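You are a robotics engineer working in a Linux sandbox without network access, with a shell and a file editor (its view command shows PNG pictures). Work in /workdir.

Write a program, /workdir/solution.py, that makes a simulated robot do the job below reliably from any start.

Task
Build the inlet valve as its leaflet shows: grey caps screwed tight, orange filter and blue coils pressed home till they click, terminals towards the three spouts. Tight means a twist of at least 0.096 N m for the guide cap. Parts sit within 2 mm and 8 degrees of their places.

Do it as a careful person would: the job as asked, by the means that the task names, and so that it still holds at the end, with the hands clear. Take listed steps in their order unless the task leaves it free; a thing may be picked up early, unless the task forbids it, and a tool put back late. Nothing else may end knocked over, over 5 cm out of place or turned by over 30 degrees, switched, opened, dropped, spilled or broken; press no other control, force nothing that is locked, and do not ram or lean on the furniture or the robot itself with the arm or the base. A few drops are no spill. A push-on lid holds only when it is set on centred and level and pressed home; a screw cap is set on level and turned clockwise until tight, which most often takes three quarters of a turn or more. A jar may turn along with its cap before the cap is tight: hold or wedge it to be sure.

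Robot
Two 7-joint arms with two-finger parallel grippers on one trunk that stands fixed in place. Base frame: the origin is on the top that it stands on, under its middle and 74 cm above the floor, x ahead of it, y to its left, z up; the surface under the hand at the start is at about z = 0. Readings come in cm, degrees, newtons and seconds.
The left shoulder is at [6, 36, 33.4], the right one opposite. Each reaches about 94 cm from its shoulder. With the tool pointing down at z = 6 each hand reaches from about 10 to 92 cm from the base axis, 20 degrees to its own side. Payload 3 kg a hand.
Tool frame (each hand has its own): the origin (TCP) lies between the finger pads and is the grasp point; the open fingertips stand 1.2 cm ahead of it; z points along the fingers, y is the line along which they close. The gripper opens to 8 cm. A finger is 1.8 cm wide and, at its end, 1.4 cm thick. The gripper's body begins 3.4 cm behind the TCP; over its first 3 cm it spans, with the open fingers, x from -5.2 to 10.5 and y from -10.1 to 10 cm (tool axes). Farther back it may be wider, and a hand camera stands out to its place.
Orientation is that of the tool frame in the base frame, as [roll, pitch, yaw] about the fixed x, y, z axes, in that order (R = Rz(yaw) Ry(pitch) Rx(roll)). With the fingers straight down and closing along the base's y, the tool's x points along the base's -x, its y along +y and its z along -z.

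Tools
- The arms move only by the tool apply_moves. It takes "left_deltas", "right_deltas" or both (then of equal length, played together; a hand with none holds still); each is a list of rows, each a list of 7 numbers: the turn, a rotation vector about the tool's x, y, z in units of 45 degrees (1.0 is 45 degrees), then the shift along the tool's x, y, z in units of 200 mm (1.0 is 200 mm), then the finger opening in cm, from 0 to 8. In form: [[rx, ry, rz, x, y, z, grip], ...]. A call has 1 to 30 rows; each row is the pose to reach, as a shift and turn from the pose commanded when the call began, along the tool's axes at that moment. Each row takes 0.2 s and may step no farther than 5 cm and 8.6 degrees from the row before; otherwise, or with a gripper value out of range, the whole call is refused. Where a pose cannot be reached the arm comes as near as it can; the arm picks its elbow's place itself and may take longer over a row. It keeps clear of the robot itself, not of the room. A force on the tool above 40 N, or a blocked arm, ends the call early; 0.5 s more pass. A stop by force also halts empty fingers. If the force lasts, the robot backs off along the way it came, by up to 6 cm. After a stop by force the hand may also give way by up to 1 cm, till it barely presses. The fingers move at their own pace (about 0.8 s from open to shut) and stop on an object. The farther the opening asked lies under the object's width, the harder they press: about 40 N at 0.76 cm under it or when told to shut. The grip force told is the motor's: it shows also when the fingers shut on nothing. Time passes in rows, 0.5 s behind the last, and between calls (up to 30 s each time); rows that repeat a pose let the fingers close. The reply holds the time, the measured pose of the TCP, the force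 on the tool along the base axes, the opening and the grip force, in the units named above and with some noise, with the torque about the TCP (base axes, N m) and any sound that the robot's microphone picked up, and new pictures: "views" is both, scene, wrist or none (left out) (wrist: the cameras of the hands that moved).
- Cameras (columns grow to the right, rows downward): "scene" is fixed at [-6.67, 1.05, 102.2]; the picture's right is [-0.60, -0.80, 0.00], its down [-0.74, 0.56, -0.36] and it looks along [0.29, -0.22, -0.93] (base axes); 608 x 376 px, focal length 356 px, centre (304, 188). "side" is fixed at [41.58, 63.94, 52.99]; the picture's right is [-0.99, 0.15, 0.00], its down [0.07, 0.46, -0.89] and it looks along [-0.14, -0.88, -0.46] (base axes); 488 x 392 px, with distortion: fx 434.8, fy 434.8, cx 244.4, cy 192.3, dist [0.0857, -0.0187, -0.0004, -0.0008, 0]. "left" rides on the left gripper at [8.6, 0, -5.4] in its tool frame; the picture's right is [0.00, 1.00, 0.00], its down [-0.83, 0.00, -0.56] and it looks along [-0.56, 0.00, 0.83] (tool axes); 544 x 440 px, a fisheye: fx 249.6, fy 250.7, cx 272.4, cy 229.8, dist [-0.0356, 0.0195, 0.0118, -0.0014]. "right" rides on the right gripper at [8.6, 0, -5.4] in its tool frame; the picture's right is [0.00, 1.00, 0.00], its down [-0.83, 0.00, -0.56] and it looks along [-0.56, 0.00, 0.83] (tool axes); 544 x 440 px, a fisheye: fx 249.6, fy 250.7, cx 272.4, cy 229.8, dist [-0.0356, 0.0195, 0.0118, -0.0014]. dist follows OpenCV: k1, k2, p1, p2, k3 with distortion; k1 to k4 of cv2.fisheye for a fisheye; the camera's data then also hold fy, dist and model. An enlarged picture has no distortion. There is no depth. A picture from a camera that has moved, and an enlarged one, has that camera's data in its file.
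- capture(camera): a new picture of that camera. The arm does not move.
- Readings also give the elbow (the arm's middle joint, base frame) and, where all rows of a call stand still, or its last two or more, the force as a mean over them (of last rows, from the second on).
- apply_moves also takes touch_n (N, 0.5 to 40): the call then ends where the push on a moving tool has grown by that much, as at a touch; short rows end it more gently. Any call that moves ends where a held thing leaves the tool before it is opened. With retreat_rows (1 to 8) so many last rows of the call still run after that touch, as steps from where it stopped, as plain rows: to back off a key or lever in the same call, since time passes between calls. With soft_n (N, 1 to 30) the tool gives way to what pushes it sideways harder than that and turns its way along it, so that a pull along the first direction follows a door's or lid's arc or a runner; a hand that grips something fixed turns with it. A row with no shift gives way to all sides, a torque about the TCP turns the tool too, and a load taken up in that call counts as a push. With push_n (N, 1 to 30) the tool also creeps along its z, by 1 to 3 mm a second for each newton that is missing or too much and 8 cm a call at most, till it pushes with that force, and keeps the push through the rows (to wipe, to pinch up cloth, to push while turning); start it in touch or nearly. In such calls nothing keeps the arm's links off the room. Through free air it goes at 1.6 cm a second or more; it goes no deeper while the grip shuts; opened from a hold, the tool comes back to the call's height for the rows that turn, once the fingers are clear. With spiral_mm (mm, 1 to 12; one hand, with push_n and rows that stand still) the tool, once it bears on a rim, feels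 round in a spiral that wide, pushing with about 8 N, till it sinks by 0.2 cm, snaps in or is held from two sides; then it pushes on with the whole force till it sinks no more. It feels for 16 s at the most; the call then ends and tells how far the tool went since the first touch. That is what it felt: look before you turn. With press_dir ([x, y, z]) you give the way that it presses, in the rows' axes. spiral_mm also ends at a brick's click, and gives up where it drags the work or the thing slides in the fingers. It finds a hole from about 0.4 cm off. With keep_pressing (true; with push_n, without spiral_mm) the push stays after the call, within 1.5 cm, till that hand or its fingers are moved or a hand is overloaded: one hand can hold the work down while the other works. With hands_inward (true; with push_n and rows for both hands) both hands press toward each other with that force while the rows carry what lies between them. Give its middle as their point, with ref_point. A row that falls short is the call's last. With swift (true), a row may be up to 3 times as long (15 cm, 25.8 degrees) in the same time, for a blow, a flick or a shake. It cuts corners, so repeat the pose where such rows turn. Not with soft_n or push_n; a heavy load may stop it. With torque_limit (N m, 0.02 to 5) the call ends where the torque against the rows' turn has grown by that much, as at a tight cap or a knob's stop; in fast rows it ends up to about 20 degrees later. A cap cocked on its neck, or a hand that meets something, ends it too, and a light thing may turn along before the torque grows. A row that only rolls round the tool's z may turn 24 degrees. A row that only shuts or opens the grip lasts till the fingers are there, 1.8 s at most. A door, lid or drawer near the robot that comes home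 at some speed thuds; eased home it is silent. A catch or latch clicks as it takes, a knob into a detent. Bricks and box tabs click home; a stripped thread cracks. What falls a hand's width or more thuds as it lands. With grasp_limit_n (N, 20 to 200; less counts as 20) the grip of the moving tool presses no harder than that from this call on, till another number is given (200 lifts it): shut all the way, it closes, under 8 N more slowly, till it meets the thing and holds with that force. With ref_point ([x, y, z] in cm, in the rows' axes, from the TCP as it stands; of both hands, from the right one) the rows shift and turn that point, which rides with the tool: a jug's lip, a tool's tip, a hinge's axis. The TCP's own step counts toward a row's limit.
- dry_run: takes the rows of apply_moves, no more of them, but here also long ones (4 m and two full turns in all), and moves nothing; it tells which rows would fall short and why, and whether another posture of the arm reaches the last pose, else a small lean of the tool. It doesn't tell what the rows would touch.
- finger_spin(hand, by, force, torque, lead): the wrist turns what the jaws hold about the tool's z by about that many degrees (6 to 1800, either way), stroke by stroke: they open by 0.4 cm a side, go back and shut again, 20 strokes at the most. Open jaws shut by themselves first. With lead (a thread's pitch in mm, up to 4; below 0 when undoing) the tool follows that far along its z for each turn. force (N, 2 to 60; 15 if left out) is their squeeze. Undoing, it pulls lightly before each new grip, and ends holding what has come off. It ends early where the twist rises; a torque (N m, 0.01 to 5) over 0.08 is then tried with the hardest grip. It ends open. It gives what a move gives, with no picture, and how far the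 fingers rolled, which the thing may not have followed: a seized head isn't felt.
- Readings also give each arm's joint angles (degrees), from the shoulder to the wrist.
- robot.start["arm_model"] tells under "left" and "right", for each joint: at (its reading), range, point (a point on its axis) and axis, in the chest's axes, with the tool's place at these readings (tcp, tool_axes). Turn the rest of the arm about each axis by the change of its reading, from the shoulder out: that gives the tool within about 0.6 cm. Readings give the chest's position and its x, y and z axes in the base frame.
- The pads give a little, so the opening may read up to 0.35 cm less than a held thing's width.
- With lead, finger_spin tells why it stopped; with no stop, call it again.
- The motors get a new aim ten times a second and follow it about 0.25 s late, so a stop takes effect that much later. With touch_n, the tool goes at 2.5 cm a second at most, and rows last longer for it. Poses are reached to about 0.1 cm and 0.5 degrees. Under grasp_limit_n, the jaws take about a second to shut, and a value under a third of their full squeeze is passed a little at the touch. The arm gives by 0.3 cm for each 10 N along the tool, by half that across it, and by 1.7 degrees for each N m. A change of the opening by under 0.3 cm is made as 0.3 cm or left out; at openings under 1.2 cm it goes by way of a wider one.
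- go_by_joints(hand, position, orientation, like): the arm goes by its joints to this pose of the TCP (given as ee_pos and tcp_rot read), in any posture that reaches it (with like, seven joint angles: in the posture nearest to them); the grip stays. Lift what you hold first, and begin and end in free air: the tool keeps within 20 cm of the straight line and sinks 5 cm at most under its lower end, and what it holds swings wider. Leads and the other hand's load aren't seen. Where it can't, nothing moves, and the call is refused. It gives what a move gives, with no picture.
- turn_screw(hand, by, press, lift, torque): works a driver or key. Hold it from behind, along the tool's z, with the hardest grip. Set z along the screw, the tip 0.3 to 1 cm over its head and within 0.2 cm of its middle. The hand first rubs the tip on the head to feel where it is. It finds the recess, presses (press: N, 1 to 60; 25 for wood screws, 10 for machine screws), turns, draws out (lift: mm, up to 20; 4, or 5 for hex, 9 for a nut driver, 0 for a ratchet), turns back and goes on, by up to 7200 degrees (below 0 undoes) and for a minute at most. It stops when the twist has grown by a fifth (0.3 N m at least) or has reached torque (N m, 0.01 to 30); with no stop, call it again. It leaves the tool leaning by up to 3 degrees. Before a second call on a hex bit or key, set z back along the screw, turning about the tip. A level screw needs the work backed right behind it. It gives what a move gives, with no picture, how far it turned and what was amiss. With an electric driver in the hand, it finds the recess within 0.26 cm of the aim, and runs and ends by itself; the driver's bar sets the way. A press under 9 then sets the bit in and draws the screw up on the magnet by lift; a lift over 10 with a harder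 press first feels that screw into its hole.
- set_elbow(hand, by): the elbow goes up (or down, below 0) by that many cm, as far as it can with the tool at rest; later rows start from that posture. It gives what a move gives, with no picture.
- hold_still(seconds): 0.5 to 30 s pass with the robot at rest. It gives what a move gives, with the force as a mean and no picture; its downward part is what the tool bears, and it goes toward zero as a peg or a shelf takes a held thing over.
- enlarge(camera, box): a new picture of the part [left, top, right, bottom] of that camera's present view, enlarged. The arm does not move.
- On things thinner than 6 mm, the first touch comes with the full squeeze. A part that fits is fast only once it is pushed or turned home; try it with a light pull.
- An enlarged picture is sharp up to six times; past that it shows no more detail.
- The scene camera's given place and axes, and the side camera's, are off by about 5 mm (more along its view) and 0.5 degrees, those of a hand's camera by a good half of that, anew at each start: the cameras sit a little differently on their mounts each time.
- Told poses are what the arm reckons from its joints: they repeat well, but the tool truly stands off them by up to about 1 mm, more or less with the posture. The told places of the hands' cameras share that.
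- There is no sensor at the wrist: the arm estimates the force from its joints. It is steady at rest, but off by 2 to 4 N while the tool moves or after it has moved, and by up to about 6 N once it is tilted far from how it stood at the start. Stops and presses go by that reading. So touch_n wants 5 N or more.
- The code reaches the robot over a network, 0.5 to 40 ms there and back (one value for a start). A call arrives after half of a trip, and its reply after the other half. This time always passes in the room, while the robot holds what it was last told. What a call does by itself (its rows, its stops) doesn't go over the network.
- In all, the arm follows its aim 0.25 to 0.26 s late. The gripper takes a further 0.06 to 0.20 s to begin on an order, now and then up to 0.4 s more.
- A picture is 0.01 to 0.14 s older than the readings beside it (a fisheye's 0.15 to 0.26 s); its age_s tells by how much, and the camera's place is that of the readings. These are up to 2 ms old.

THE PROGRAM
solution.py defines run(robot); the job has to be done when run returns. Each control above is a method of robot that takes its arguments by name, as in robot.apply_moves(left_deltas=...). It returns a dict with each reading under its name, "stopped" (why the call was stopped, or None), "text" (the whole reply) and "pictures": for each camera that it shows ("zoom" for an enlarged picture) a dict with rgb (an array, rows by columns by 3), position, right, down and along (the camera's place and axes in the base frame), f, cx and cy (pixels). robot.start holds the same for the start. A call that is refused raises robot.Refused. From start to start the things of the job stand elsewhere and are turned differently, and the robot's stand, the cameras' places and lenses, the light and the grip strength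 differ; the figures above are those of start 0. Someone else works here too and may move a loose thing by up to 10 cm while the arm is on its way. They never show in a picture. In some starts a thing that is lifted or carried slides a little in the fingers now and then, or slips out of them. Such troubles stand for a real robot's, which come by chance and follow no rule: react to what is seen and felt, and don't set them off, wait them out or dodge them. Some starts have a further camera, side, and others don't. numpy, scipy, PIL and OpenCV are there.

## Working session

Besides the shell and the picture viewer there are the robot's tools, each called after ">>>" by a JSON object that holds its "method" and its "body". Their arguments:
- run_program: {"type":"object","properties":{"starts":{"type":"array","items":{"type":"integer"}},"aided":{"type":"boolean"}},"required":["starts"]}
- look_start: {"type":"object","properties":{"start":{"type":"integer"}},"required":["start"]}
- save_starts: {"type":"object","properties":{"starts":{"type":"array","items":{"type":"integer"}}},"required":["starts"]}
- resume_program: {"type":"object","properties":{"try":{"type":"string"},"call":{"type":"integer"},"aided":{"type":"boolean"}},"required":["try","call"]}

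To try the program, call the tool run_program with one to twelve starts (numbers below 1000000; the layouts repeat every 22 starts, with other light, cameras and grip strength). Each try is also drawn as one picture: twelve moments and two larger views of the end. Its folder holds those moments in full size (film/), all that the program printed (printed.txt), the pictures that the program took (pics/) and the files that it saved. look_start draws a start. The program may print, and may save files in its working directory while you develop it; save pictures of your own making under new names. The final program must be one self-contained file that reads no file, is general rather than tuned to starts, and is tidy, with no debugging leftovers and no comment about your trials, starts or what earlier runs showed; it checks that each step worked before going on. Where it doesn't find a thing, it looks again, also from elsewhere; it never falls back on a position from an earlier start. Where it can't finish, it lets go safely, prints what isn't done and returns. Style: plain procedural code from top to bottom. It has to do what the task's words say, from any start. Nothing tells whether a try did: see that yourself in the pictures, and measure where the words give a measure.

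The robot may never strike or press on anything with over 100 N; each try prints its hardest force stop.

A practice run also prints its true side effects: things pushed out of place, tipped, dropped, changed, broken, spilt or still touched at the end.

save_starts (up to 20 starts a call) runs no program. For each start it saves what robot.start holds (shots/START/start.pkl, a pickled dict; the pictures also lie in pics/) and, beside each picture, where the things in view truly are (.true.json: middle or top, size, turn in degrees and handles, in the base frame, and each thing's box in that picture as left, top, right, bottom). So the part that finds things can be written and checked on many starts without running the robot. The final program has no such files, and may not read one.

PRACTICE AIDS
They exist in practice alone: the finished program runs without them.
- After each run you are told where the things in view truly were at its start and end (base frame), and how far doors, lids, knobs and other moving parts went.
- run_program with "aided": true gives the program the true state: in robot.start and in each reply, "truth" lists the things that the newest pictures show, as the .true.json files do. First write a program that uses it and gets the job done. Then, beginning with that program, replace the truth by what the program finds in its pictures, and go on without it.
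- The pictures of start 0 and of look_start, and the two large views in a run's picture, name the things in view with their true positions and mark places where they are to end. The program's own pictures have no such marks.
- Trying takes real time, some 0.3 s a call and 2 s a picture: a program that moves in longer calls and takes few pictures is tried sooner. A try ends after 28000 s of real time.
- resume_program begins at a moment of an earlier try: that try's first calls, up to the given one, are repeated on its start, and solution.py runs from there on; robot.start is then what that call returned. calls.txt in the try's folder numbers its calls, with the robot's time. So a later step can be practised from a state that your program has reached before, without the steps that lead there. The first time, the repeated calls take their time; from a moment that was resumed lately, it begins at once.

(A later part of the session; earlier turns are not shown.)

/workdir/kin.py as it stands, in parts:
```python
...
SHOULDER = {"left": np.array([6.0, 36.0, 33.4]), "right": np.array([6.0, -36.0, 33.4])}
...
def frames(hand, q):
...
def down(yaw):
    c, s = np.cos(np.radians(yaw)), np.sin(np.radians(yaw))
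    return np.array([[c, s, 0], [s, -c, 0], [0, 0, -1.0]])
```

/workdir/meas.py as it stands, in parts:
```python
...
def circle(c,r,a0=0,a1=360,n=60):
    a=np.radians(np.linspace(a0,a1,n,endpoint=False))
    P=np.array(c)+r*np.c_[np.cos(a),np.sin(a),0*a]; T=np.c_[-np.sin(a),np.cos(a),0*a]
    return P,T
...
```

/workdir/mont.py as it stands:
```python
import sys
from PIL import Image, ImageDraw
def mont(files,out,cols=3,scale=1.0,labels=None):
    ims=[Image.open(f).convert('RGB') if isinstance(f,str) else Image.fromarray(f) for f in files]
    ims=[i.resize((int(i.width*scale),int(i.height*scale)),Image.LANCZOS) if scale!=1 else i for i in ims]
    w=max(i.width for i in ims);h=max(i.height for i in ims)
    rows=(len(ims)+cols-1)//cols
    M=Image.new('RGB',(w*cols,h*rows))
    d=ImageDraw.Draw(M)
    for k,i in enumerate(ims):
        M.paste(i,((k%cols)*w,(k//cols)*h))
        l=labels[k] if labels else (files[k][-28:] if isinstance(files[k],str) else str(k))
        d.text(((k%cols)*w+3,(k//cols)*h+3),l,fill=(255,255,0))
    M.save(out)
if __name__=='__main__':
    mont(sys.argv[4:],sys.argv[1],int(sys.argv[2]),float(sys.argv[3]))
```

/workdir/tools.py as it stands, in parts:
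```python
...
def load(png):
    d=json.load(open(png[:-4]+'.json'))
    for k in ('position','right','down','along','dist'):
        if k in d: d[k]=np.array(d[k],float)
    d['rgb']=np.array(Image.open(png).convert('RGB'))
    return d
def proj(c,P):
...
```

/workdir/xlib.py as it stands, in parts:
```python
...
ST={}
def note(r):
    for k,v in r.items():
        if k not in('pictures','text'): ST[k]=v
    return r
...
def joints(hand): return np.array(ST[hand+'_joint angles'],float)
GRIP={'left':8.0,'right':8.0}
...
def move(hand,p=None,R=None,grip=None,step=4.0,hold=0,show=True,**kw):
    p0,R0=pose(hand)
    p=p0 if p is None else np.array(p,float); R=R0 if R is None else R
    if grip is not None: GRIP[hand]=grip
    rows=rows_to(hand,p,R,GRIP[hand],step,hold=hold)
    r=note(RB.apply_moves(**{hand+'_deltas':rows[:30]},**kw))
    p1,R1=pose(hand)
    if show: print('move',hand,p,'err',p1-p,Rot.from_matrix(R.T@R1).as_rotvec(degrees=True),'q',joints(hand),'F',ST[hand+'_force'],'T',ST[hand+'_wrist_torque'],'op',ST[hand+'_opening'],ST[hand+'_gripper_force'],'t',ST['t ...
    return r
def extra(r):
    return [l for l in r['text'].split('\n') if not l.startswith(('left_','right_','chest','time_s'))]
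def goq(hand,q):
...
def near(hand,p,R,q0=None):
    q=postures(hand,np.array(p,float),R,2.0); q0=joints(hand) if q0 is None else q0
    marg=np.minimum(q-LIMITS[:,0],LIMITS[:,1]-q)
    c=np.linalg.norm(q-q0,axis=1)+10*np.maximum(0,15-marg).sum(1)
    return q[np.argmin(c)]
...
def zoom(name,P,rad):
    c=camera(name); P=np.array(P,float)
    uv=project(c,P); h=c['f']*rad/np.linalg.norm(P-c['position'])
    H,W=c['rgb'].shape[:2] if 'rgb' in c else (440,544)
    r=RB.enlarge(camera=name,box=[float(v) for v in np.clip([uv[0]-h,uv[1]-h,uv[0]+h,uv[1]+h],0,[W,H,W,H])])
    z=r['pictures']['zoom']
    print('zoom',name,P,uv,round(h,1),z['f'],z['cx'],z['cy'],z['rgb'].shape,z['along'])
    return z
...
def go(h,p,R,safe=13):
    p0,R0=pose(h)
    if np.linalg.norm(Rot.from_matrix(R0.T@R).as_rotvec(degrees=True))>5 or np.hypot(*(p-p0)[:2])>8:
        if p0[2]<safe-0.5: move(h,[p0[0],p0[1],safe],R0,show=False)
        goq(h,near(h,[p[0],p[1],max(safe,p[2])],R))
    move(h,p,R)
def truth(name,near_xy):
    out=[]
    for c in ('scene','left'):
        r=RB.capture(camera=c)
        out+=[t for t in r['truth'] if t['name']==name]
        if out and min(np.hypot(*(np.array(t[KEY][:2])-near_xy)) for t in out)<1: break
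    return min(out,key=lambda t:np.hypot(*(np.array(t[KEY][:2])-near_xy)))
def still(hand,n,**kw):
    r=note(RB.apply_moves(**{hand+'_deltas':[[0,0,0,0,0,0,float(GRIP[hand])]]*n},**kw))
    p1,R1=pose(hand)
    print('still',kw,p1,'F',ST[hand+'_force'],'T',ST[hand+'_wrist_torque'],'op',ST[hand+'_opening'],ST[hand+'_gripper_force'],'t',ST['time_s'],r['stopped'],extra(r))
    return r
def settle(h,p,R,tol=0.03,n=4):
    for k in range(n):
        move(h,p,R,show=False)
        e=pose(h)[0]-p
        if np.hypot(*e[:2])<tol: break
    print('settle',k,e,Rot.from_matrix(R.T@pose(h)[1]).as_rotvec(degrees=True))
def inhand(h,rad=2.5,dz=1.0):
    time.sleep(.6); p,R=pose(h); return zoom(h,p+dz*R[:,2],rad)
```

```bash
cd /workdir; sed -i 's/t\[KEY\]/t["centre"]/g' xlib.py
cat > e.py <<'EOF'
S=np.array([26.093,-18.528,0])
def pick(h,xy,yaw,z,op,rad=2.5,dz=1.0,**kw):
    R=down(yaw)
    go(h,np.array([*xy,z+5]),R,safe=10); move(h,grip=op,hold=3,show=False)
    move(h,[*xy,z+.6],R,show=False); settle(h,np.array([*xy,z]),R)
    GRIP[h]=0; still(h,1,**kw)
    move(h,[*xy,z+7],R); inhand(h,rad,dz)
def main(robot):
    h='left'
    t=truth('inlet filter',[31.6,13]); print(t)
    pick(h,t['centre'][:2],t['yaw']+360,2.65,3)
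    I=S+[5.6,0,0]; R=down(270)
    go(h,I+[0,0,9.5],R,safe=10); settle(h,I+[0,0,7.5],R); inhand(h,3,2)
    move(h,I+[0,0,5],R,touch_n=8,step=.3)
    still(h,10,push_n=20); inhand(h,3,2)
    move(h,grip=3,hold=3); move(h,I+[0,0,11],R); time.sleep(.6); zoom(h,I+[0,0,4.5],3)
    for k,xy in enumerate(([21.3,-3],[20.8,10.5],[14.2,-17.5])):
        t=truth('valve diaphragm',xy); print(t['centre'])
        pick(h,t['centre'][:2],180,1.85,3.5,2,1)
        I=S+[0,5.2*(1-k),0]; R=down(180)
        go(h,I+[0,0,8.5],R,safe=8.5); settle(h,I+[0,0,5.8],R); inhand(h,2.5,2)
        move(h,I+[0,0,4.5],R,touch_n=6,step=.2); inhand(h,2.5,2)
        move(h,grip=2.5,hold=3); move(h,I+[0,0,9],R); time.sleep(.6); zoom(h,I+[0,0,3.5],2.5)
    for k,xy in enumerate(([20.3,4],[24.5,4],[28.7,4])):
        t=truth('valve plunger',xy); print(t['centre'])
        pick(h,t['centre'][:2],180,2.9,3,2,1)
        I=S+[0,5.2*(1-k),0]; R=down(180)
        go(h,I+[0,0,9.5],R,safe=9.5); settle(h,I+[0,0,7.4],R); inhand(h,2.5,2)
        move(h,I+[0,0,5.6],R,touch_n=6,step=.2); inhand(h,2.5,2)
        move(h,grip=2.5,hold=3); move(h,I+[0,0,10],R); time.sleep(.6); zoom(h,I+[0,0,4.5],2.5)
EOF
cat kin.py xlib.py e.py > solution.py
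```

```text
(no output)
```

>>> {"method": "run_program", "body": {"starts": [0], "aided": true}}

```text
start 0: the program crashed; ended at 12 s after 13 calls; force stops 0; side effects: valve filter is still touched; picture: runs/010_start0/film.png
truly, at the start (base frame, cm): valve diaphragm middle [20.8, 10.5, 0.7], turned 129.0 degrees; valve plunger middle [20.3, 4.0, 1.9], turned 90.0 degrees; valve diaphragm middle [14.2, -17.5, 0.7], turned -150.0 degrees; valve plunger middle [24.5, 4.0, 1.9], turned 90.0 degrees; valve diaphragm middle [21.3, -3.0, 0.7], turned -49.0 degrees; valve plunger middle [28.7, 4.0, 1.9], turned 90.0 degrees; guide cap middle [36.0, -17.1, 1.3], turned 77.0 degrees; valve coil middle [38.2, -33.8, 1.4], turned -114.0 degrees; guide cap middle [29.8, -36.8, 1.3], turned -108.0 degrees; valve coil middle [12.3, -25.2, 1.4], turned -136.0 degrees; guide cap middle [36.9, -27.1, 1.3], turned 175.0 degrees; valve coil middle [27.6, -47.3, 1.4], turned -175.0 degrees; inlet filter middle [31.6, 13.0, 1.4], turned -97.0 degrees; valve leaflet middle [56.2, -19.1, 13.3], turned -85.0 degrees; blue plug middle [27.4, 16.8, 3.1], turned 90.0 degrees; brown plug middle [23.6, 16.8, 3.1], turned 90.0 degrees
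truly, at the end (base frame, cm): valve diaphragm middle [20.8, 10.5, 0.7], turned 129.0 degrees; valve plunger middle [20.3, 4.0, 1.9], turned 90.0 degrees; valve diaphragm middle [14.2, -17.5, 0.7], turned -150.0 degrees; valve plunger middle [24.5, 4.0, 1.9], turned 90.0 degrees; valve diaphragm middle [21.3, -3.0, 0.7], turned -49.0 degrees; valve plunger middle [28.7, 4.0, 1.9], turned 90.0 degrees; guide cap middle [36.0, -17.1, 1.3], turned 77.0 degrees; valve coil middle [38.2, -33.8, 1.4], turned -114.0 degrees; guide cap middle [29.8, -36.8, 1.3], turned -108.0 degrees; valve coil middle [12.3, -25.2, 1.4], turned -136.0 degrees; guide cap middle [36.9, -27.1, 1.3], turned 175.0 degrees; valve coil middle [27.6, -47.3, 1.4], turned -175.0 degrees; inlet filter middle [31.6, 12.9, 8.6], turned -108.0 degrees; blue plug middle [27.4, 16.8, 3.1], turned 90.0 degrees; brown plug middle [23.6, 16.8, 3.1], turned 90.0 degrees; green plug middle [19.8, 16.8, 3.1], turned 90.0 degrees
{'name': 'inlet filter', 'centre': [31.6, 13.0, 1.4], 'size': [2.4, 2.4, 2.8], 'yaw': -97.0, 'tilt': 0, 'foot_top_z': [0.0, 2.8]}
goq left [-36.2  -46.81  94.71 159.16  75.53  48.62  75.  ] dq [-0.4   2.41 -0.11  0.04 -1.63 -1.82  0.6 ] err [0.07 0.03 0.01] t 3.4 None []
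move left [31.6  13.    7.65] err [-0.08 -0.03  0.01] [0.2 0.2 0.1] q [-41.8 -43.9 102.  158.2  79.2  43.6  72.5] F [1.0, 0.7, 1.9] T [-0.07, -0.01, 0.19] op 7.99 0.0 t 4.1 None ["left joints allow a turn about the tool's z of: [320.0, -40.0]"]
settle 3 [ 0.03 -0.01 -0.04] [0.1 0.  0.1]
still {} [31.63 13.    2.6 ] F [0.5, 1.4, -0.4] T [-0.13, 0.02, 0.29] op 2.18 39.9 t 10.7 None ["left joints allow a turn about the tool's z of: [270.0, -50.0]"]
move left [31.6  13.    9.65] err [-0.01 -0.05  0.  ] [-0.3 -0.   0.1] q [-37.5 -43.   95.8 159.1  73.7  45.2  75.7] F [0.4, 0.8, 0.1] T [-0.08, -0.03, 0.12] op 2.18 40.1 t 11.8 None ["left joints allow a turn about the tool's z of: [320.0, -40.0]"]
zoom left [31.58 12.95  8.65] [272.4  312.92] 58.2 980.4 271.8 -97.6 (544, 544, 3) [ 0.07  0.56 -0.83]
Traceback (most recent call last):
  File "solution.py", line 143, in run
    main(robot)
    ~~~~^^^^^^^
  File "solution.py", line 188, in main
    go(h,I+[0,0,9.5],R,safe=10); settle(h,I+[0,0,7.5],R); inhand(h,3,2)
    ~~^^^^^^^^^^^^^^^^^^^^^^^^^
  File "solution.py", line 154, in go
    goq(h,near(h,[p[0],p[1],max(safe,p[2])],R))
    ~~~^^^^^^^^^^^^^^^^^^^^^^^^^^^^^^^^^^^^^^^^
  File "solution.py", line 102, in goq
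    r=note(RB.go_by_joints(hand=hand,position=[float(v) for v in ps[0,6]],orientation=[float(v) for v in Rot.from_matrix(Rs[0,6]).as_euler('xyz',degrees=True)],like=[float(v) for v in q]))
           ~~~~~~~~~~~~~~~^^^^^^^^^^^^^^^^^^^^^^^^^^^^^^^^^^^^^^^^^^^^^^^^^^^^^^^^^^^^^^^^^^^^^^^^^^^^^^^^^^^^^^^^^^^^^^^^^^^^^^^^^^^^^^^^^^^^^^^^^^^^^^^^^^^^^^^^^^^^^^^^^^^^^^^^^^^^^^^^^
Refused: it found no way there; nothing moved
```

```bash
cd /workdir; ls runs/010_start0/pics runs/010_start0/film; cat runs/010_start0/calls.txt | cut -c1-250; python3 mont.py v/a.png 2 1 runs/010_start0/pics/*zoom.png runs/009_start0/pics/106_zoom.png
```

```text
runs/010_start0/film:
00_0s.png
01_0s.png
02_0s.png
03_0s.png
04_0s.png
05_6s.png
06_6s.png
07_12s.png
08_12s.png
09_12s.png
10_12s.png
11_12s.png

runs/010_start0/pics:
000_left.json
000_left.png
000_right.json
000_right.png
000_scene.json
000_scene.png
000_side.json
000_side.png
001_scene.json
001_scene.png
014_zoom.json
014_zoom.png
1 0.1 s capture
2 3.4 s go_by_joints
3 4.1 s apply_moves
4 6.0 s apply_moves
5 6.9 s apply_moves
6 7.7 s apply_moves
7 8.4 s apply_moves
8 9.1 s apply_moves
9 9.8 s apply_moves
10 10.7 s apply_moves
11 11.8 s apply_moves
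12 12.4 s enlarge
```

View /workdir/v/a.png

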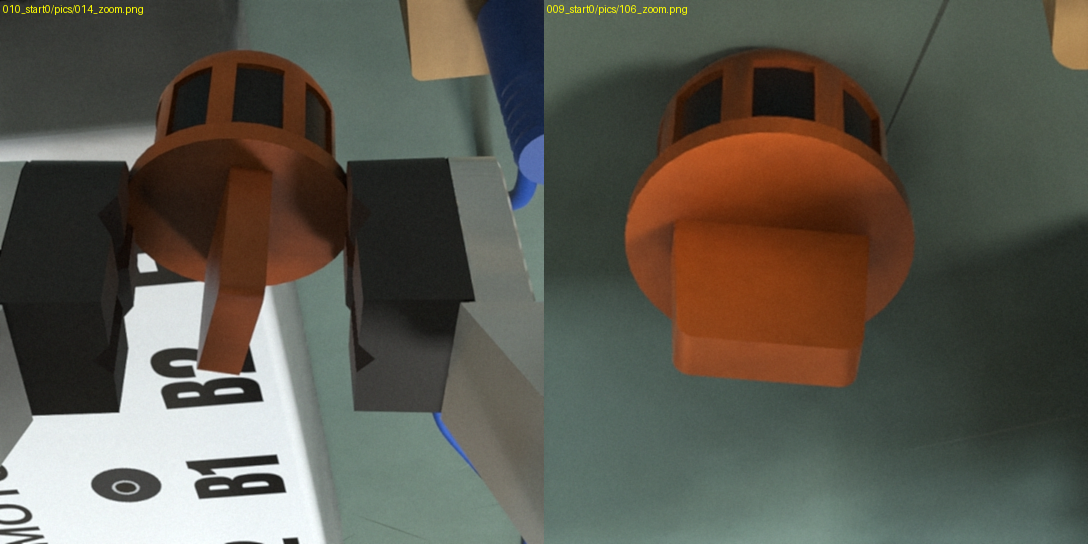

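```bash
cd /workdir; cat > e.py <<'EOF'
S=np.array([26.093,-18.528,0])
def tryq(h,q):
    Rs,ps=frames(h,np.array(q,float)); t=time.time(); t0=ST['time_s']
    try:
        r=note(RB.go_by_joints(hand=h,position=[float(v) for v in ps[0,6]],orientation=[float(v) for v in Rot.from_matrix(Rs[0,6]).as_euler('xyz',degrees=True)],like=[float(v) for v in q]))
        print('ok ',ps[0,6],q.round(),'dq',abs(joints(h)-q).max().round(1),round(ST['time_s']-t0,1),round(time.time()-t,1),r['stopped']); return True
    except RB.Refused as e:
        print('NO ',ps[0,6],q.round(),ps[0,3].round(),round(time.time()-t,1),e); return False
def main(robot):
    h='left'
    I=S+[5.6,0,0]; R=down(270)
    print(joints(h))
    for z in (10,12,15,20):
        if tryq(h,near(h,I+[0,0,z],R)): break
    for z in (15,12,10,9,8,7,6.5,6):
        tryq(h,near(h,I+[0,0,z],R))
    R=down(180)
    tryq(h,near(h,[25,-5,15],R))
    for z in (8,6,5,4,3.5,3): tryq(h,near(h,[38,-3,z],R))
    tryq(h,near(h,[38,-10,10],R))
    for x in (42,44,45,46,47,48,49,50): tryq(h,near(h,[x,-10,8],R))
EOF
cat kin.py xlib.py e.py > solution.py
```

```text
(no output)
```

>>> {"method": "resume_program", "body": {"try": "010_start0", "call": 11, "aided": true}}

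```text
start 0: the program ran to its end; ended at 27 s after 28 calls; force stops 0; side effects: valve filter is still touched; picture: runs/011_start0/film.png
truly, at the start (base frame, cm): valve diaphragm middle [20.8, 10.5, 0.7], turned 129.0 degrees; valve plunger middle [20.3, 4.0, 1.9], turned 90.0 degrees; valve diaphragm middle [14.2, -17.5, 0.7], turned -150.0 degrees; valve plunger middle [24.5, 4.0, 1.9], turned 90.0 degrees; valve diaphragm middle [21.3, -3.0, 0.7], turned -49.0 degrees; valve plunger middle [28.7, 4.0, 1.9], turned 90.0 degrees; guide cap middle [36.0, -17.1, 1.3], turned 77.0 degrees; valve coil middle [38.2, -33.8, 1.4], turned -114.0 degrees; guide cap middle [29.8, -36.8, 1.3], turned -108.0 degrees; valve coil middle [12.3, -25.2, 1.4], turned -136.0 degrees; guide cap middle [36.9, -27.1, 1.3], turned 175.0 degrees; valve coil middle [27.6, -47.3, 1.4], turned -175.0 degrees; inlet filter middle [31.6, 13.0, 1.4], turned -97.0 degrees; valve leaflet middle [56.2, -19.1, 13.3], turned -85.0 degrees; blue plug middle [27.4, 16.8, 3.1], turned 90.0 degrees; brown plug middle [23.6, 16.8, 3.1], turned 90.0 degrees
truly, at the end (base frame, cm): valve diaphragm middle [20.8, 10.5, 0.7], turned 129.0 degrees; valve plunger middle [20.3, 4.0, 1.9], turned 90.0 degrees; valve diaphragm middle [14.2, -17.5, 0.7], turned -150.0 degrees; valve plunger middle [24.5, 4.0, 1.9], turned 90.0 degrees; valve diaphragm middle [21.3, -3.0, 0.7], turned -49.0 degrees; valve plunger middle [28.7, 4.0, 1.9], turned 90.0 degrees; guide cap middle [36.0, -17.1, 1.3], turned 77.0 degrees; valve coil middle [38.2, -33.8, 1.4], turned -114.0 degrees; guide cap middle [29.8, -36.8, 1.3], turned -108.0 degrees; valve coil middle [12.3, -25.2,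 1.4], turned -136.0 degrees; guide cap middle [36.9, -27.1, 1.3], turned -176.0 degrees; valve coil middle [27.6, -47.3, 1.4], turned -175.0 degrees; inlet filter middle [50.0, -10.1, 6.8], turned 169.0 degrees; valve leaflet middle [58.1, -19.0, 13.3], turned -89.0 degrees; blue plug middle [27.4, 16.8, 3.1], turned 90.0 degrees; brown plug middle [23.6, 16.8, 3.1], turned 90.0 degrees
99. 110.  80.  78. 113.] [-8.  7. 40.] 0.2 it found no way there; nothing moved
NO  [ 31.69 -18.53  15.  ] [-48. -78.  94. 110.  80.  82. 113.] [-8.  7. 39.] 0.2 it found no way there; nothing moved
NO  [ 31.69 -18.53  20.  ] [-48. -80.  87. 109.  80.  90. 113.] [-9.  7. 39.] 0.1 it found no way there; nothing moved
NO  [ 31.69 -18.53  15.  ] [-48. -78.  94. 110.  80.  82. 113.] [-8.  7. 39.] 0.2 it found no way there; nothing moved
NO  [ 31.69 -18.53  12.  ] [-49. -77.  99. 110.  80.  78. 113.] [-8.  7. 40.] 0.2 it found no way there; nothing moved
NO  [ 31.69 -18.53  10.  ] [-50. -76. 102. 110.  80.  74. 113.] [-8.  7. 40.] 0.2 it found no way there; nothing moved
NO  [ 31.69 -18.53   9.  ] [-51. -75. 103. 109.  80.  73. 113.] [-7.  7. 40.] 0.1 it found no way there; nothing moved
NO  [ 31.69 -18.53   8.  ] [-51. -75. 105. 109.  80.  71. 113.] [-7.  7. 40.] 0.2 it found no way there; nothing moved
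NO  [ 31.69 -18.53   7.  ] [-52. -74. 107. 109.  80.  70. 113.] [-7.  7. 40.] 0.2 it found no way there; nothing moved
NO  [ 31.69 -18.53   6.5 ] [-52. -74. 107. 109.  80.  69. 113.] [-7.  7. 40.] 0.2 it found no way there; nothing moved
NO  [ 31.69 -18.53   6.  ] [-53. -74. 108. 109.  80.  68. 113.] [-7.  7. 40.] 0.1 it found no way there; nothing moved
ok  [25. -5. 15.] [-28. -35.  97. 143.  52.  46.  29.] dq 1.0 2.0 1.8 None
ok  [38. -3.  8.] [-62. -45. 117. 131.  63.  46.   9.] dq 0.4 1.7 1.7 None
ok  [38. -3.  6.] [-64. -48. 119. 130.  67.  45.   7.] dq 0.5 0.9 1.1 None
ok  [38. -3.  5.] [-66. -48. 122. 130.  67.  43.   7.] dq 0.6 0.7 1.0 None
ok  [38. -3.  4.] [-68. -47. 125. 129.  67.  41.   7.] dq 0.9 0.8 1.6 None
ok  [38.  -3.   3.5] [-70. -47. 126. 129.  66.  40.   7.] dq 1.0 0.8 0.9 None
ok  [38. -3.  3.] [-71. -47. 128. 129.  66.  39.   7.] dq 1.1 0.7 0.9 None
ok  [ 38. -10.  10.] [-65. -46. 119. 121.  57.  49.  19.] dq 0.1 1.1 1.3 None
ok  [ 42. -10.   8.] [-71. -52. 121. 115.  60.  51.  15.] dq 0.7 0.9 1.1 None
ok  [ 44. -10.   8.] [-75. -52. 123. 112.  58.  51.  15.] dq 0.4 1.0 1.2 None
ok  [ 45. -10.   8.] [-77. -52. 123. 111.  58.  51.  15.] dq 0.5 0.8 1.6 None
ok  [ 46. -10.   8.] [-79. -52. 124. 110.  57.  51.  15.] dq 0.4 0.7 0.9 None
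ok  [ 47. -10.   8.] [-81. -52. 125. 108.  56.  52.  15.] dq 1.2 0.8 1.0 None
ok  [ 48. -10.   8.] [-83. -53. 126. 107.  55.  52.  15.] dq 1.7 0.8 1.0 None
ok  [ 49. -10.   8.] [-85. -53. 126. 105.  54.  52.  15.] dq 1.4 0.7 1.1 None
ok  [ 50. -10.   8.] [-87. -53. 127. 104.  54.  52.  15.] dq 1.9 0.8 1.1 None
```

```bash
cd /workdir
cat > sph.py <<'EOF'
from tools import *
from kin import *
ARM=np.array([
 [0,0,-8,0,6],[0,0,-3,0,6],[0,0,0,-12,6],[0,0,0,-17,6],
 [1,0,0,3,6],[1,0,0,8,6],[1,0,-12,0,6],[1,0,-17,0,6],
 [2,0,0,-6,5.5],[2,0,0,-10,6],[2,8,6,0,5.5],[2,8,2,0,5.5],
 [3,0,0,2,5.5],[3,0,0,6,5.5],[3,-8,9.5,0,6],[3,-8,6,0,5.5],
 [4,0,5.5,0,6],[4,0,8,0,5.5],[4,0,0,-22,6],[4,0,5,-18,5],[4,0,8,-13,4],[4,0,9,-7,4],
 [5,0,0,0,5.5],[5,8.8,3,0,5],[5,8.8,-1,0,5],
 [6,0,0,-13.5,5],[6,0,5,-12.5,3.3],[6,0,-5,-12.5,3.3]],float)
def spheres(h,q):
    Rs,ps=frames(h,q); i=ARM[:,0].astype(int)
    return ps[:,i]+np.einsum('nkij,kj->nki',Rs[:,i],ARM[:,1:4])
ims=[]
for s in (0,1,2,3,5,6):
    st=pickle.load(open(f'shots/{s}/start.pkl','rb'))
    for cam in ('scene','side'):
        if cam not in st['pictures']: continue
        c=st['pictures'][cam]; im=cv2.resize(c['rgb'],None,fx=1.3,fy=1.3)
        for h in SHOULDER:
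            for P,r in zip(spheres(h,np.array(st[h+'_joint angles'],float))[0],ARM[:,4]):
                d=(P-c['position'])@c['along']
                if d>10: cv2.circle(im,tuple(int(v*1.3) for v in proj(c,P)),int(1.3*r*c['f']/d),(255,0,0),1)
        for P in ([5,0,0],[5,0,10],[0,0,30],[-5,0,50],[-10,0,70]):
            if (P-np.array(c['position']))@c['along']>10: cv2.circle(im,tuple(int(v*1.3) for v in proj(c,P)),3,(255,255,0),-1)
        ims.append(im); print(s,cam,c['position'])
mont(ims[:8],'v/a.png',2)
EOF
python3 sph.py
```

```text
0 scene [ -6.67   1.05 102.2 ]
0 side [41.58 63.94 52.99]
1 scene [ 58.11 -41.38 141.03]
1 side [-9.   37.59 52.17]
2 scene [10.56 -3.39 96.9 ]
2 side [53.82 87.44 45.48]
3 scene [ 36.85 -30.17 106.9 ]
3 side [-45.6   59.15  54.96]
5 scene [ 47.5  -26.59 143.77]
5 side [-50.32  56.46  58.89]
6 scene [  4.92  -4.53 105.57]
6 side [52.65 47.74 33.5 ]
```

View /workdir/v/a.png

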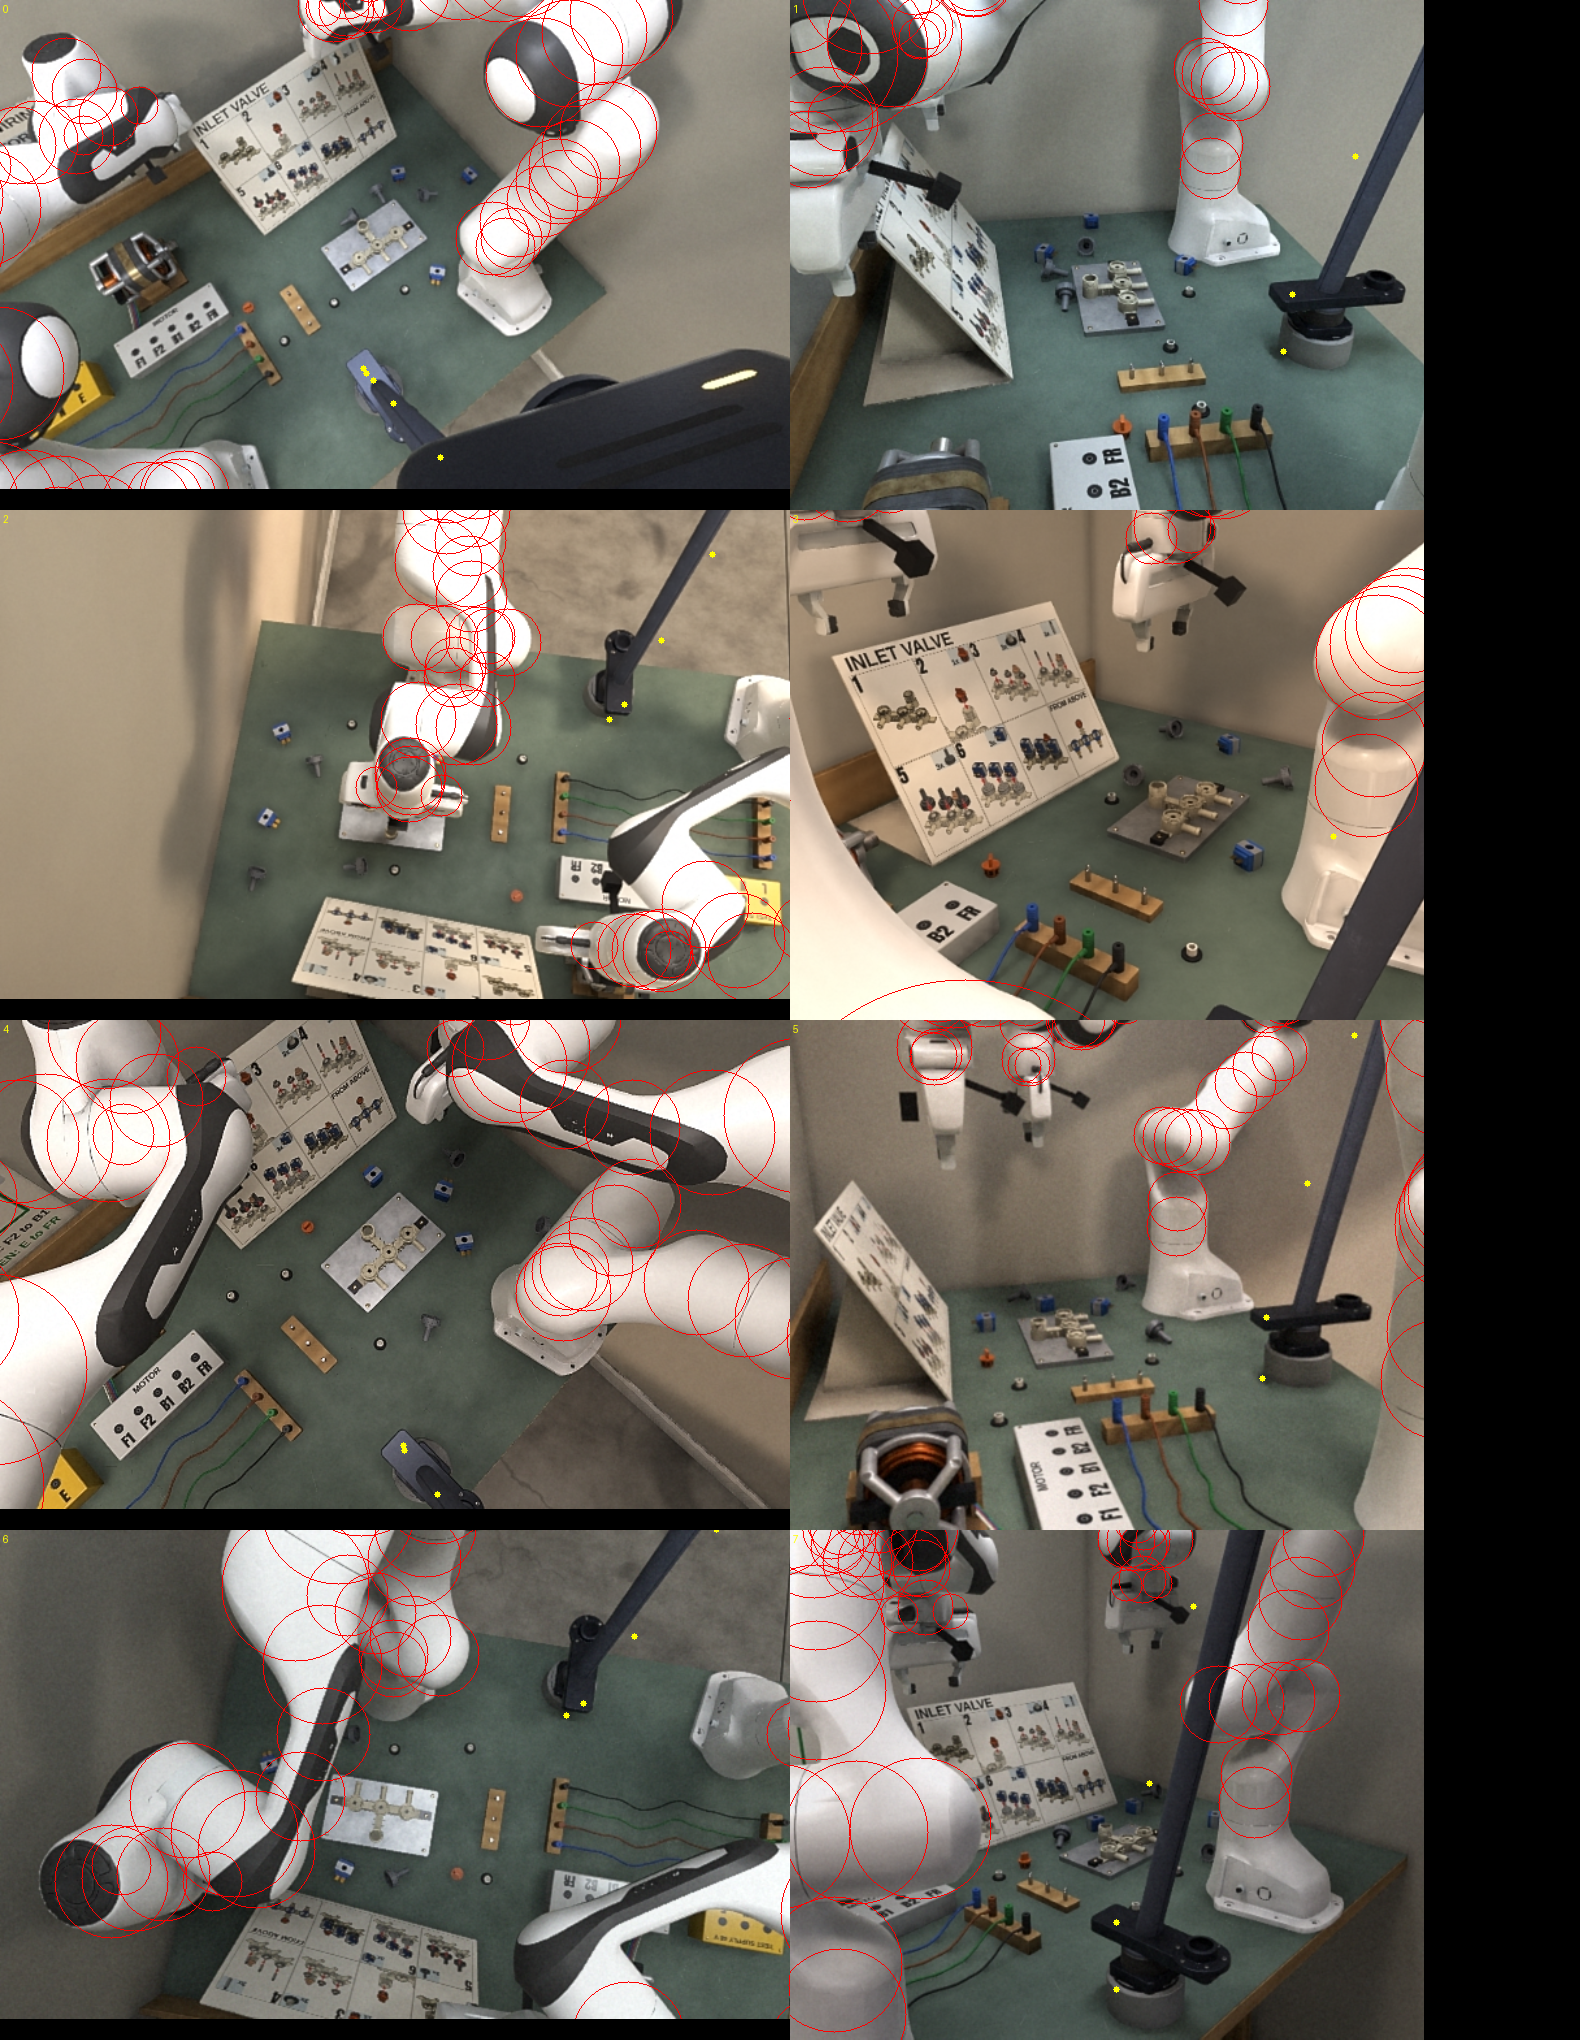

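```bash
cd /workdir; python3 - <<'EOF'
s=open('xlib.py').read()
s=s.replace("c=np.linalg.norm(q-q0,axis=1)+10*np.maximum(0,15-marg).sum(1)","el=frames(hand,q)[1][:,3]\n    c=np.linalg.norm(q-q0,axis=1)*.3+10*np.maximum(0,15-marg).sum(1)-5*el[:,2]")
s=s.replace("'t',ST['time_s'],r['stopped'],extra(r))","'t',ST['time_s'],r['stopped'],extra(r))").replace("('left_','right_','chest','time_s')","('left_','right_','chest','time_s','left joints','right joints')")
open('xlib.py','w').write(s)
EOF
cat > e.py <<'EOF'
S=np.array([26.093,-18.528,0])
def pick(h,xy,yaw,z,op,rad=2.5,dz=1.0,**kw):
    R=down(yaw)
    go(h,np.array([*xy,z+5]),R,safe=10); move(h,grip=op,hold=3,show=False)
    move(h,[*xy,z+.6],R,show=False); settle(h,np.array([*xy,z]),R)
    GRIP[h]=0; still(h,1,**kw)
    move(h,[*xy,z+7],R); inhand(h,rad,dz)
def main(robot):
    h='left'
    t=truth('inlet filter',[31.6,13]); print(t)
    pick(h,t['centre'][:2],t['yaw']+180,2.95,3)
    I=S+[5.6,0,0]; R=down(90)
    go(h,I+[0,0,9.5],R,safe=10); settle(h,I+[0,0,7.8],R); inhand(h,3,2)
    move(h,I+[0,0,5],R,touch_n=8,step=.3)
    still(h,10,push_n=20); inhand(h,3,2)
    move(h,grip=3,hold=3); move(h,I+[0,0,11],R); time.sleep(.6); zoom(h,I+[0,0,4.5],3)
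    for k,xy in enumerate(([21.3,-3],[20.8,10.5],[14.2,-17.5])):
        t=truth('valve diaphragm',xy); print(t['centre'])
        pick(h,t['centre'][:2],180,1.9,3.5,2,1)
        I=S+[0,5.2*(1-k),0]; R=down(180)
        go(h,I+[0,0,8.5],R,safe=8.5); settle(h,I+[0,0,5.8],R); inhand(h,2.5,2)
        move(h,I+[0,0,4.5],R,touch_n=6,step=.2); inhand(h,2.5,2)
        move(h,grip=2.5,hold=3); move(h,I+[0,0,9],R); time.sleep(.6); zoom(h,I+[0,0,3.5],2.5)
    for k,xy in enumerate(([20.3,4],[24.5,4],[28.7,4])):
        t=truth('valve plunger',xy); print(t['centre'])
        pick(h,t['centre'][:2],180,2.9,3,2,1)
        I=S+[0,5.2*(1-k),0]; R=down(180)
        go(h,I+[0,0,9.5],R,safe=9.5); settle(h,I+[0,0,7.4],R); inhand(h,2.5,2)
        move(h,I+[0,0,5.6],R,touch_n=6,step=.2); inhand(h,2.5,2)
        move(h,grip=2.5,hold=3); move(h,I+[0,0,10],R); time.sleep(.6); zoom(h,I+[0,0,4.5],2.5)
EOF
cat kin.py xlib.py e.py > solution.py
```

```text
(no output)
```

>>> {"method": "run_program", "body": {"starts": [0], "aided": true}}

```text
start 0: the program ran to its end; ended at 168 s after 167 calls; force stops 1, the hardest at 40 N; side effects: none; picture: runs/012_start0/film.png
truly, at the start (base frame, cm): valve diaphragm middle [20.8, 10.5, 0.7], turned 129.0 degrees; valve plunger middle [20.3, 4.0, 1.9], turned 90.0 degrees; valve diaphragm middle [14.2, -17.5, 0.7], turned -150.0 degrees; valve plunger middle [24.5, 4.0, 1.9], turned 90.0 degrees; valve diaphragm middle [21.3, -3.0, 0.7], turned -49.0 degrees; valve plunger middle [28.7, 4.0, 1.9], turned 90.0 degrees; guide cap middle [36.0, -17.1, 1.3], turned 77.0 degrees; valve coil middle [38.2, -33.8, 1.4], turned -114.0 degrees; guide cap middle [29.8, -36.8, 1.3], turned -108.0 degrees; valve coil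 middle [12.3, -25.2, 1.4], turned -136.0 degrees; guide cap middle [36.9, -27.1, 1.3], turned 175.0 degrees; valve coil middle [27.6, -47.3, 1.4], turned -175.0 degrees; inlet filter middle [31.6, 13.0, 1.4], turned -97.0 degrees; valve leaflet middle [56.2, -19.1, 13.3], turned -85.0 degrees; blue plug middle [27.4, 16.8, 3.1], turned 90.0 degrees; brown plug middle [23.6, 16.8, 3.1], turned 90.0 degrees
truly, at the end (base frame, cm): valve diaphragm middle [26.0, -18.5, 3.8], turned 129.0 degrees; valve plunger middle [26.1, -13.3, 5.2], turned 91.0 degrees; valve diaphragm middle [26.0, -23.7, 3.8], turned -155.0 degrees; valve plunger middle [26.1, -18.5, 5.2], turned 90.0 degrees; valve diaphragm middle [26.0, -13.3, 3.8], turned -47.0 degrees; valve plunger middle [26.1, -23.7, 5.2], turned 89.0 degrees; guide cap middle [36.0, -17.1, 1.3], turned 77.0 degrees; valve coil middle [38.2, -33.8, 1.4], turned -114.0 degrees; guide cap middle [29.8, -36.8, 1.3], turned -108.0 degrees; valve coil middle [12.3, -25.2, 1.4], turned -136.0 degrees; guide cap middle [36.9, -27.1, 1.3], turned 175.0 degrees; valve coil middle [27.6, -47.3, 1.4], turned -175.0 degrees; inlet filter middle [31.6, -18.5, 4.5], turned -90.0 degrees; valve leaflet middle [56.2, -19.1, 13.3], turned -85.0 degrees; blue plug middle [27.4, 16.8, 3.1], turned 90.0 degrees; brown plug middle [23.6, 16.8, 3.1], turned 90.0 degrees
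N']
move left [28.7  4.   7.9] err [-0.09 -0.01  0.  ] [-0.3  0.2  0.1] q [ 27.7   8.8  24.  156.7 -13.2  16.   64.1] F [0.5, 0.1, 1.8] T [0.11, -0.01, 0.22] op 2.48 0.1 t 147.4 None ['stops so far: 1, the hardest at 40 N']
settle 3 [ 0.03 -0.05 -0.02] [-0.2 -0.   0.1]
still {} [28.73  3.95  2.88] F [0.3, 0.4, -0.7] T [-0.01, -0.01, 0.15] op 0.59 39.8 t 153.7 None ['stops so far: 1, the hardest at 40 N']
move left [28.7  4.   9.9] err [ 0.07 -0.01  0.06] [-0.2 -0.   0.1] q [ 24.9   4.4  28.3 157.3  -6.9  19.1  59.5] F [-1.0, -0.3, -2.9] T [0.12, -0.23, 0.16] op 0.59 40.4 t 154.6 None ['stops so far: 1, the hardest at 40 N']
zoom left [28.77  3.99  8.96] [272.4  312.92] 46.6 1247.2 271.8 -183.2 (544, 544, 3) [ 0.56  0.   -0.83]
goq left [ 62.03  33.42   9.74 109.01  -8.66  38.27  77.  ] dq [-0.13  0.08  0.16 -0.21 -0.24  0.33  0.1 ] err [-0.01 -0.02 -0.02] t 157.3 None ['stops so far: 1, the hardest at 40 N']
move left [ 26.09 -23.73   9.5 ] err [ 0.01 -0.    0.  ] [-0.2 -0.   0.1] q [ 61.9  33.5   9.9 108.8  -8.9  38.6  77. ] F [0.4, 1.6, -1.7] T [-0.11, 0.01, 0.13] op 0.59 39.9 t 158.0 None ['stops so far: 1, the hardest at 40 N']
settle 3 [-0.06 -0.06  0.01] [0.3 0.3 0.1]
zoom left [ 26.02 -23.8    5.41] [272.4  295.33] 55.0 1100.1 271.8 -46.6 (544, 544, 3) [ 0.56 -0.   -0.83]
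move left [ 26.09 -23.73   5.6 ] err [-0.01  0.01  0.55] [-0.2  0.  -0. ] q [ 62.5  37.4   9.1 108.1  -9.6  35.4  77.6] F [-0.5, 1.2, 3.4] T [-0.05, 0.06, 0.36] op 0.59 40.2 t 164.0 stopped in row 9 (left hand): the force on the tool changed by as much as was asked; the commanded pose now lies on the row's line, as far along as the tool got ['stops so far: 1, the hardest at 40 N', "stopped in row 9 (left hand): the force on the tool changed by as much as was asked; the commanded pose now lies on the row's line, as far along as the tool got"]
zoom left [ 26.08 -23.71   4.15] [272.4  295.33] 55.0 1100.1 271.8 -46.6 (544, 544, 3) [ 0.56  0.   -0.83]
move left [ 26.08 -23.72   6.15] err [0. 0. 0.] [0. 0. 0.] q [ 62.5  37.4   9.1 108.1  -9.6  35.4  77.6] F [-0.1, 0.4, 1.7] T [-0.07, 0.04, 0.36] op 2.49 0.0 t 166.3 None ['stops so far: 1, the hardest at 40 N']
move left [ 26.09 -23.73  10.  ] err [ 0.02 -0.   -0.01] [ 0.2 -0.2  0.1] q [ 61.9  32.8   9.9 109.3  -8.8  38.4  77. ] F [1.0, 0.0, -1.6] T [0.12, 0.11, 0.11] op 2.49 0.0 t 167.2 None ['stops so far: 1, the hardest at 40 N']
zoom left [ 26.09 -23.73   4.5 ] [272.78 246.88] 45.0 1455.6 269.6 167.7 (544, 544, 3) [ 0.56 -0.   -0.83]
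```

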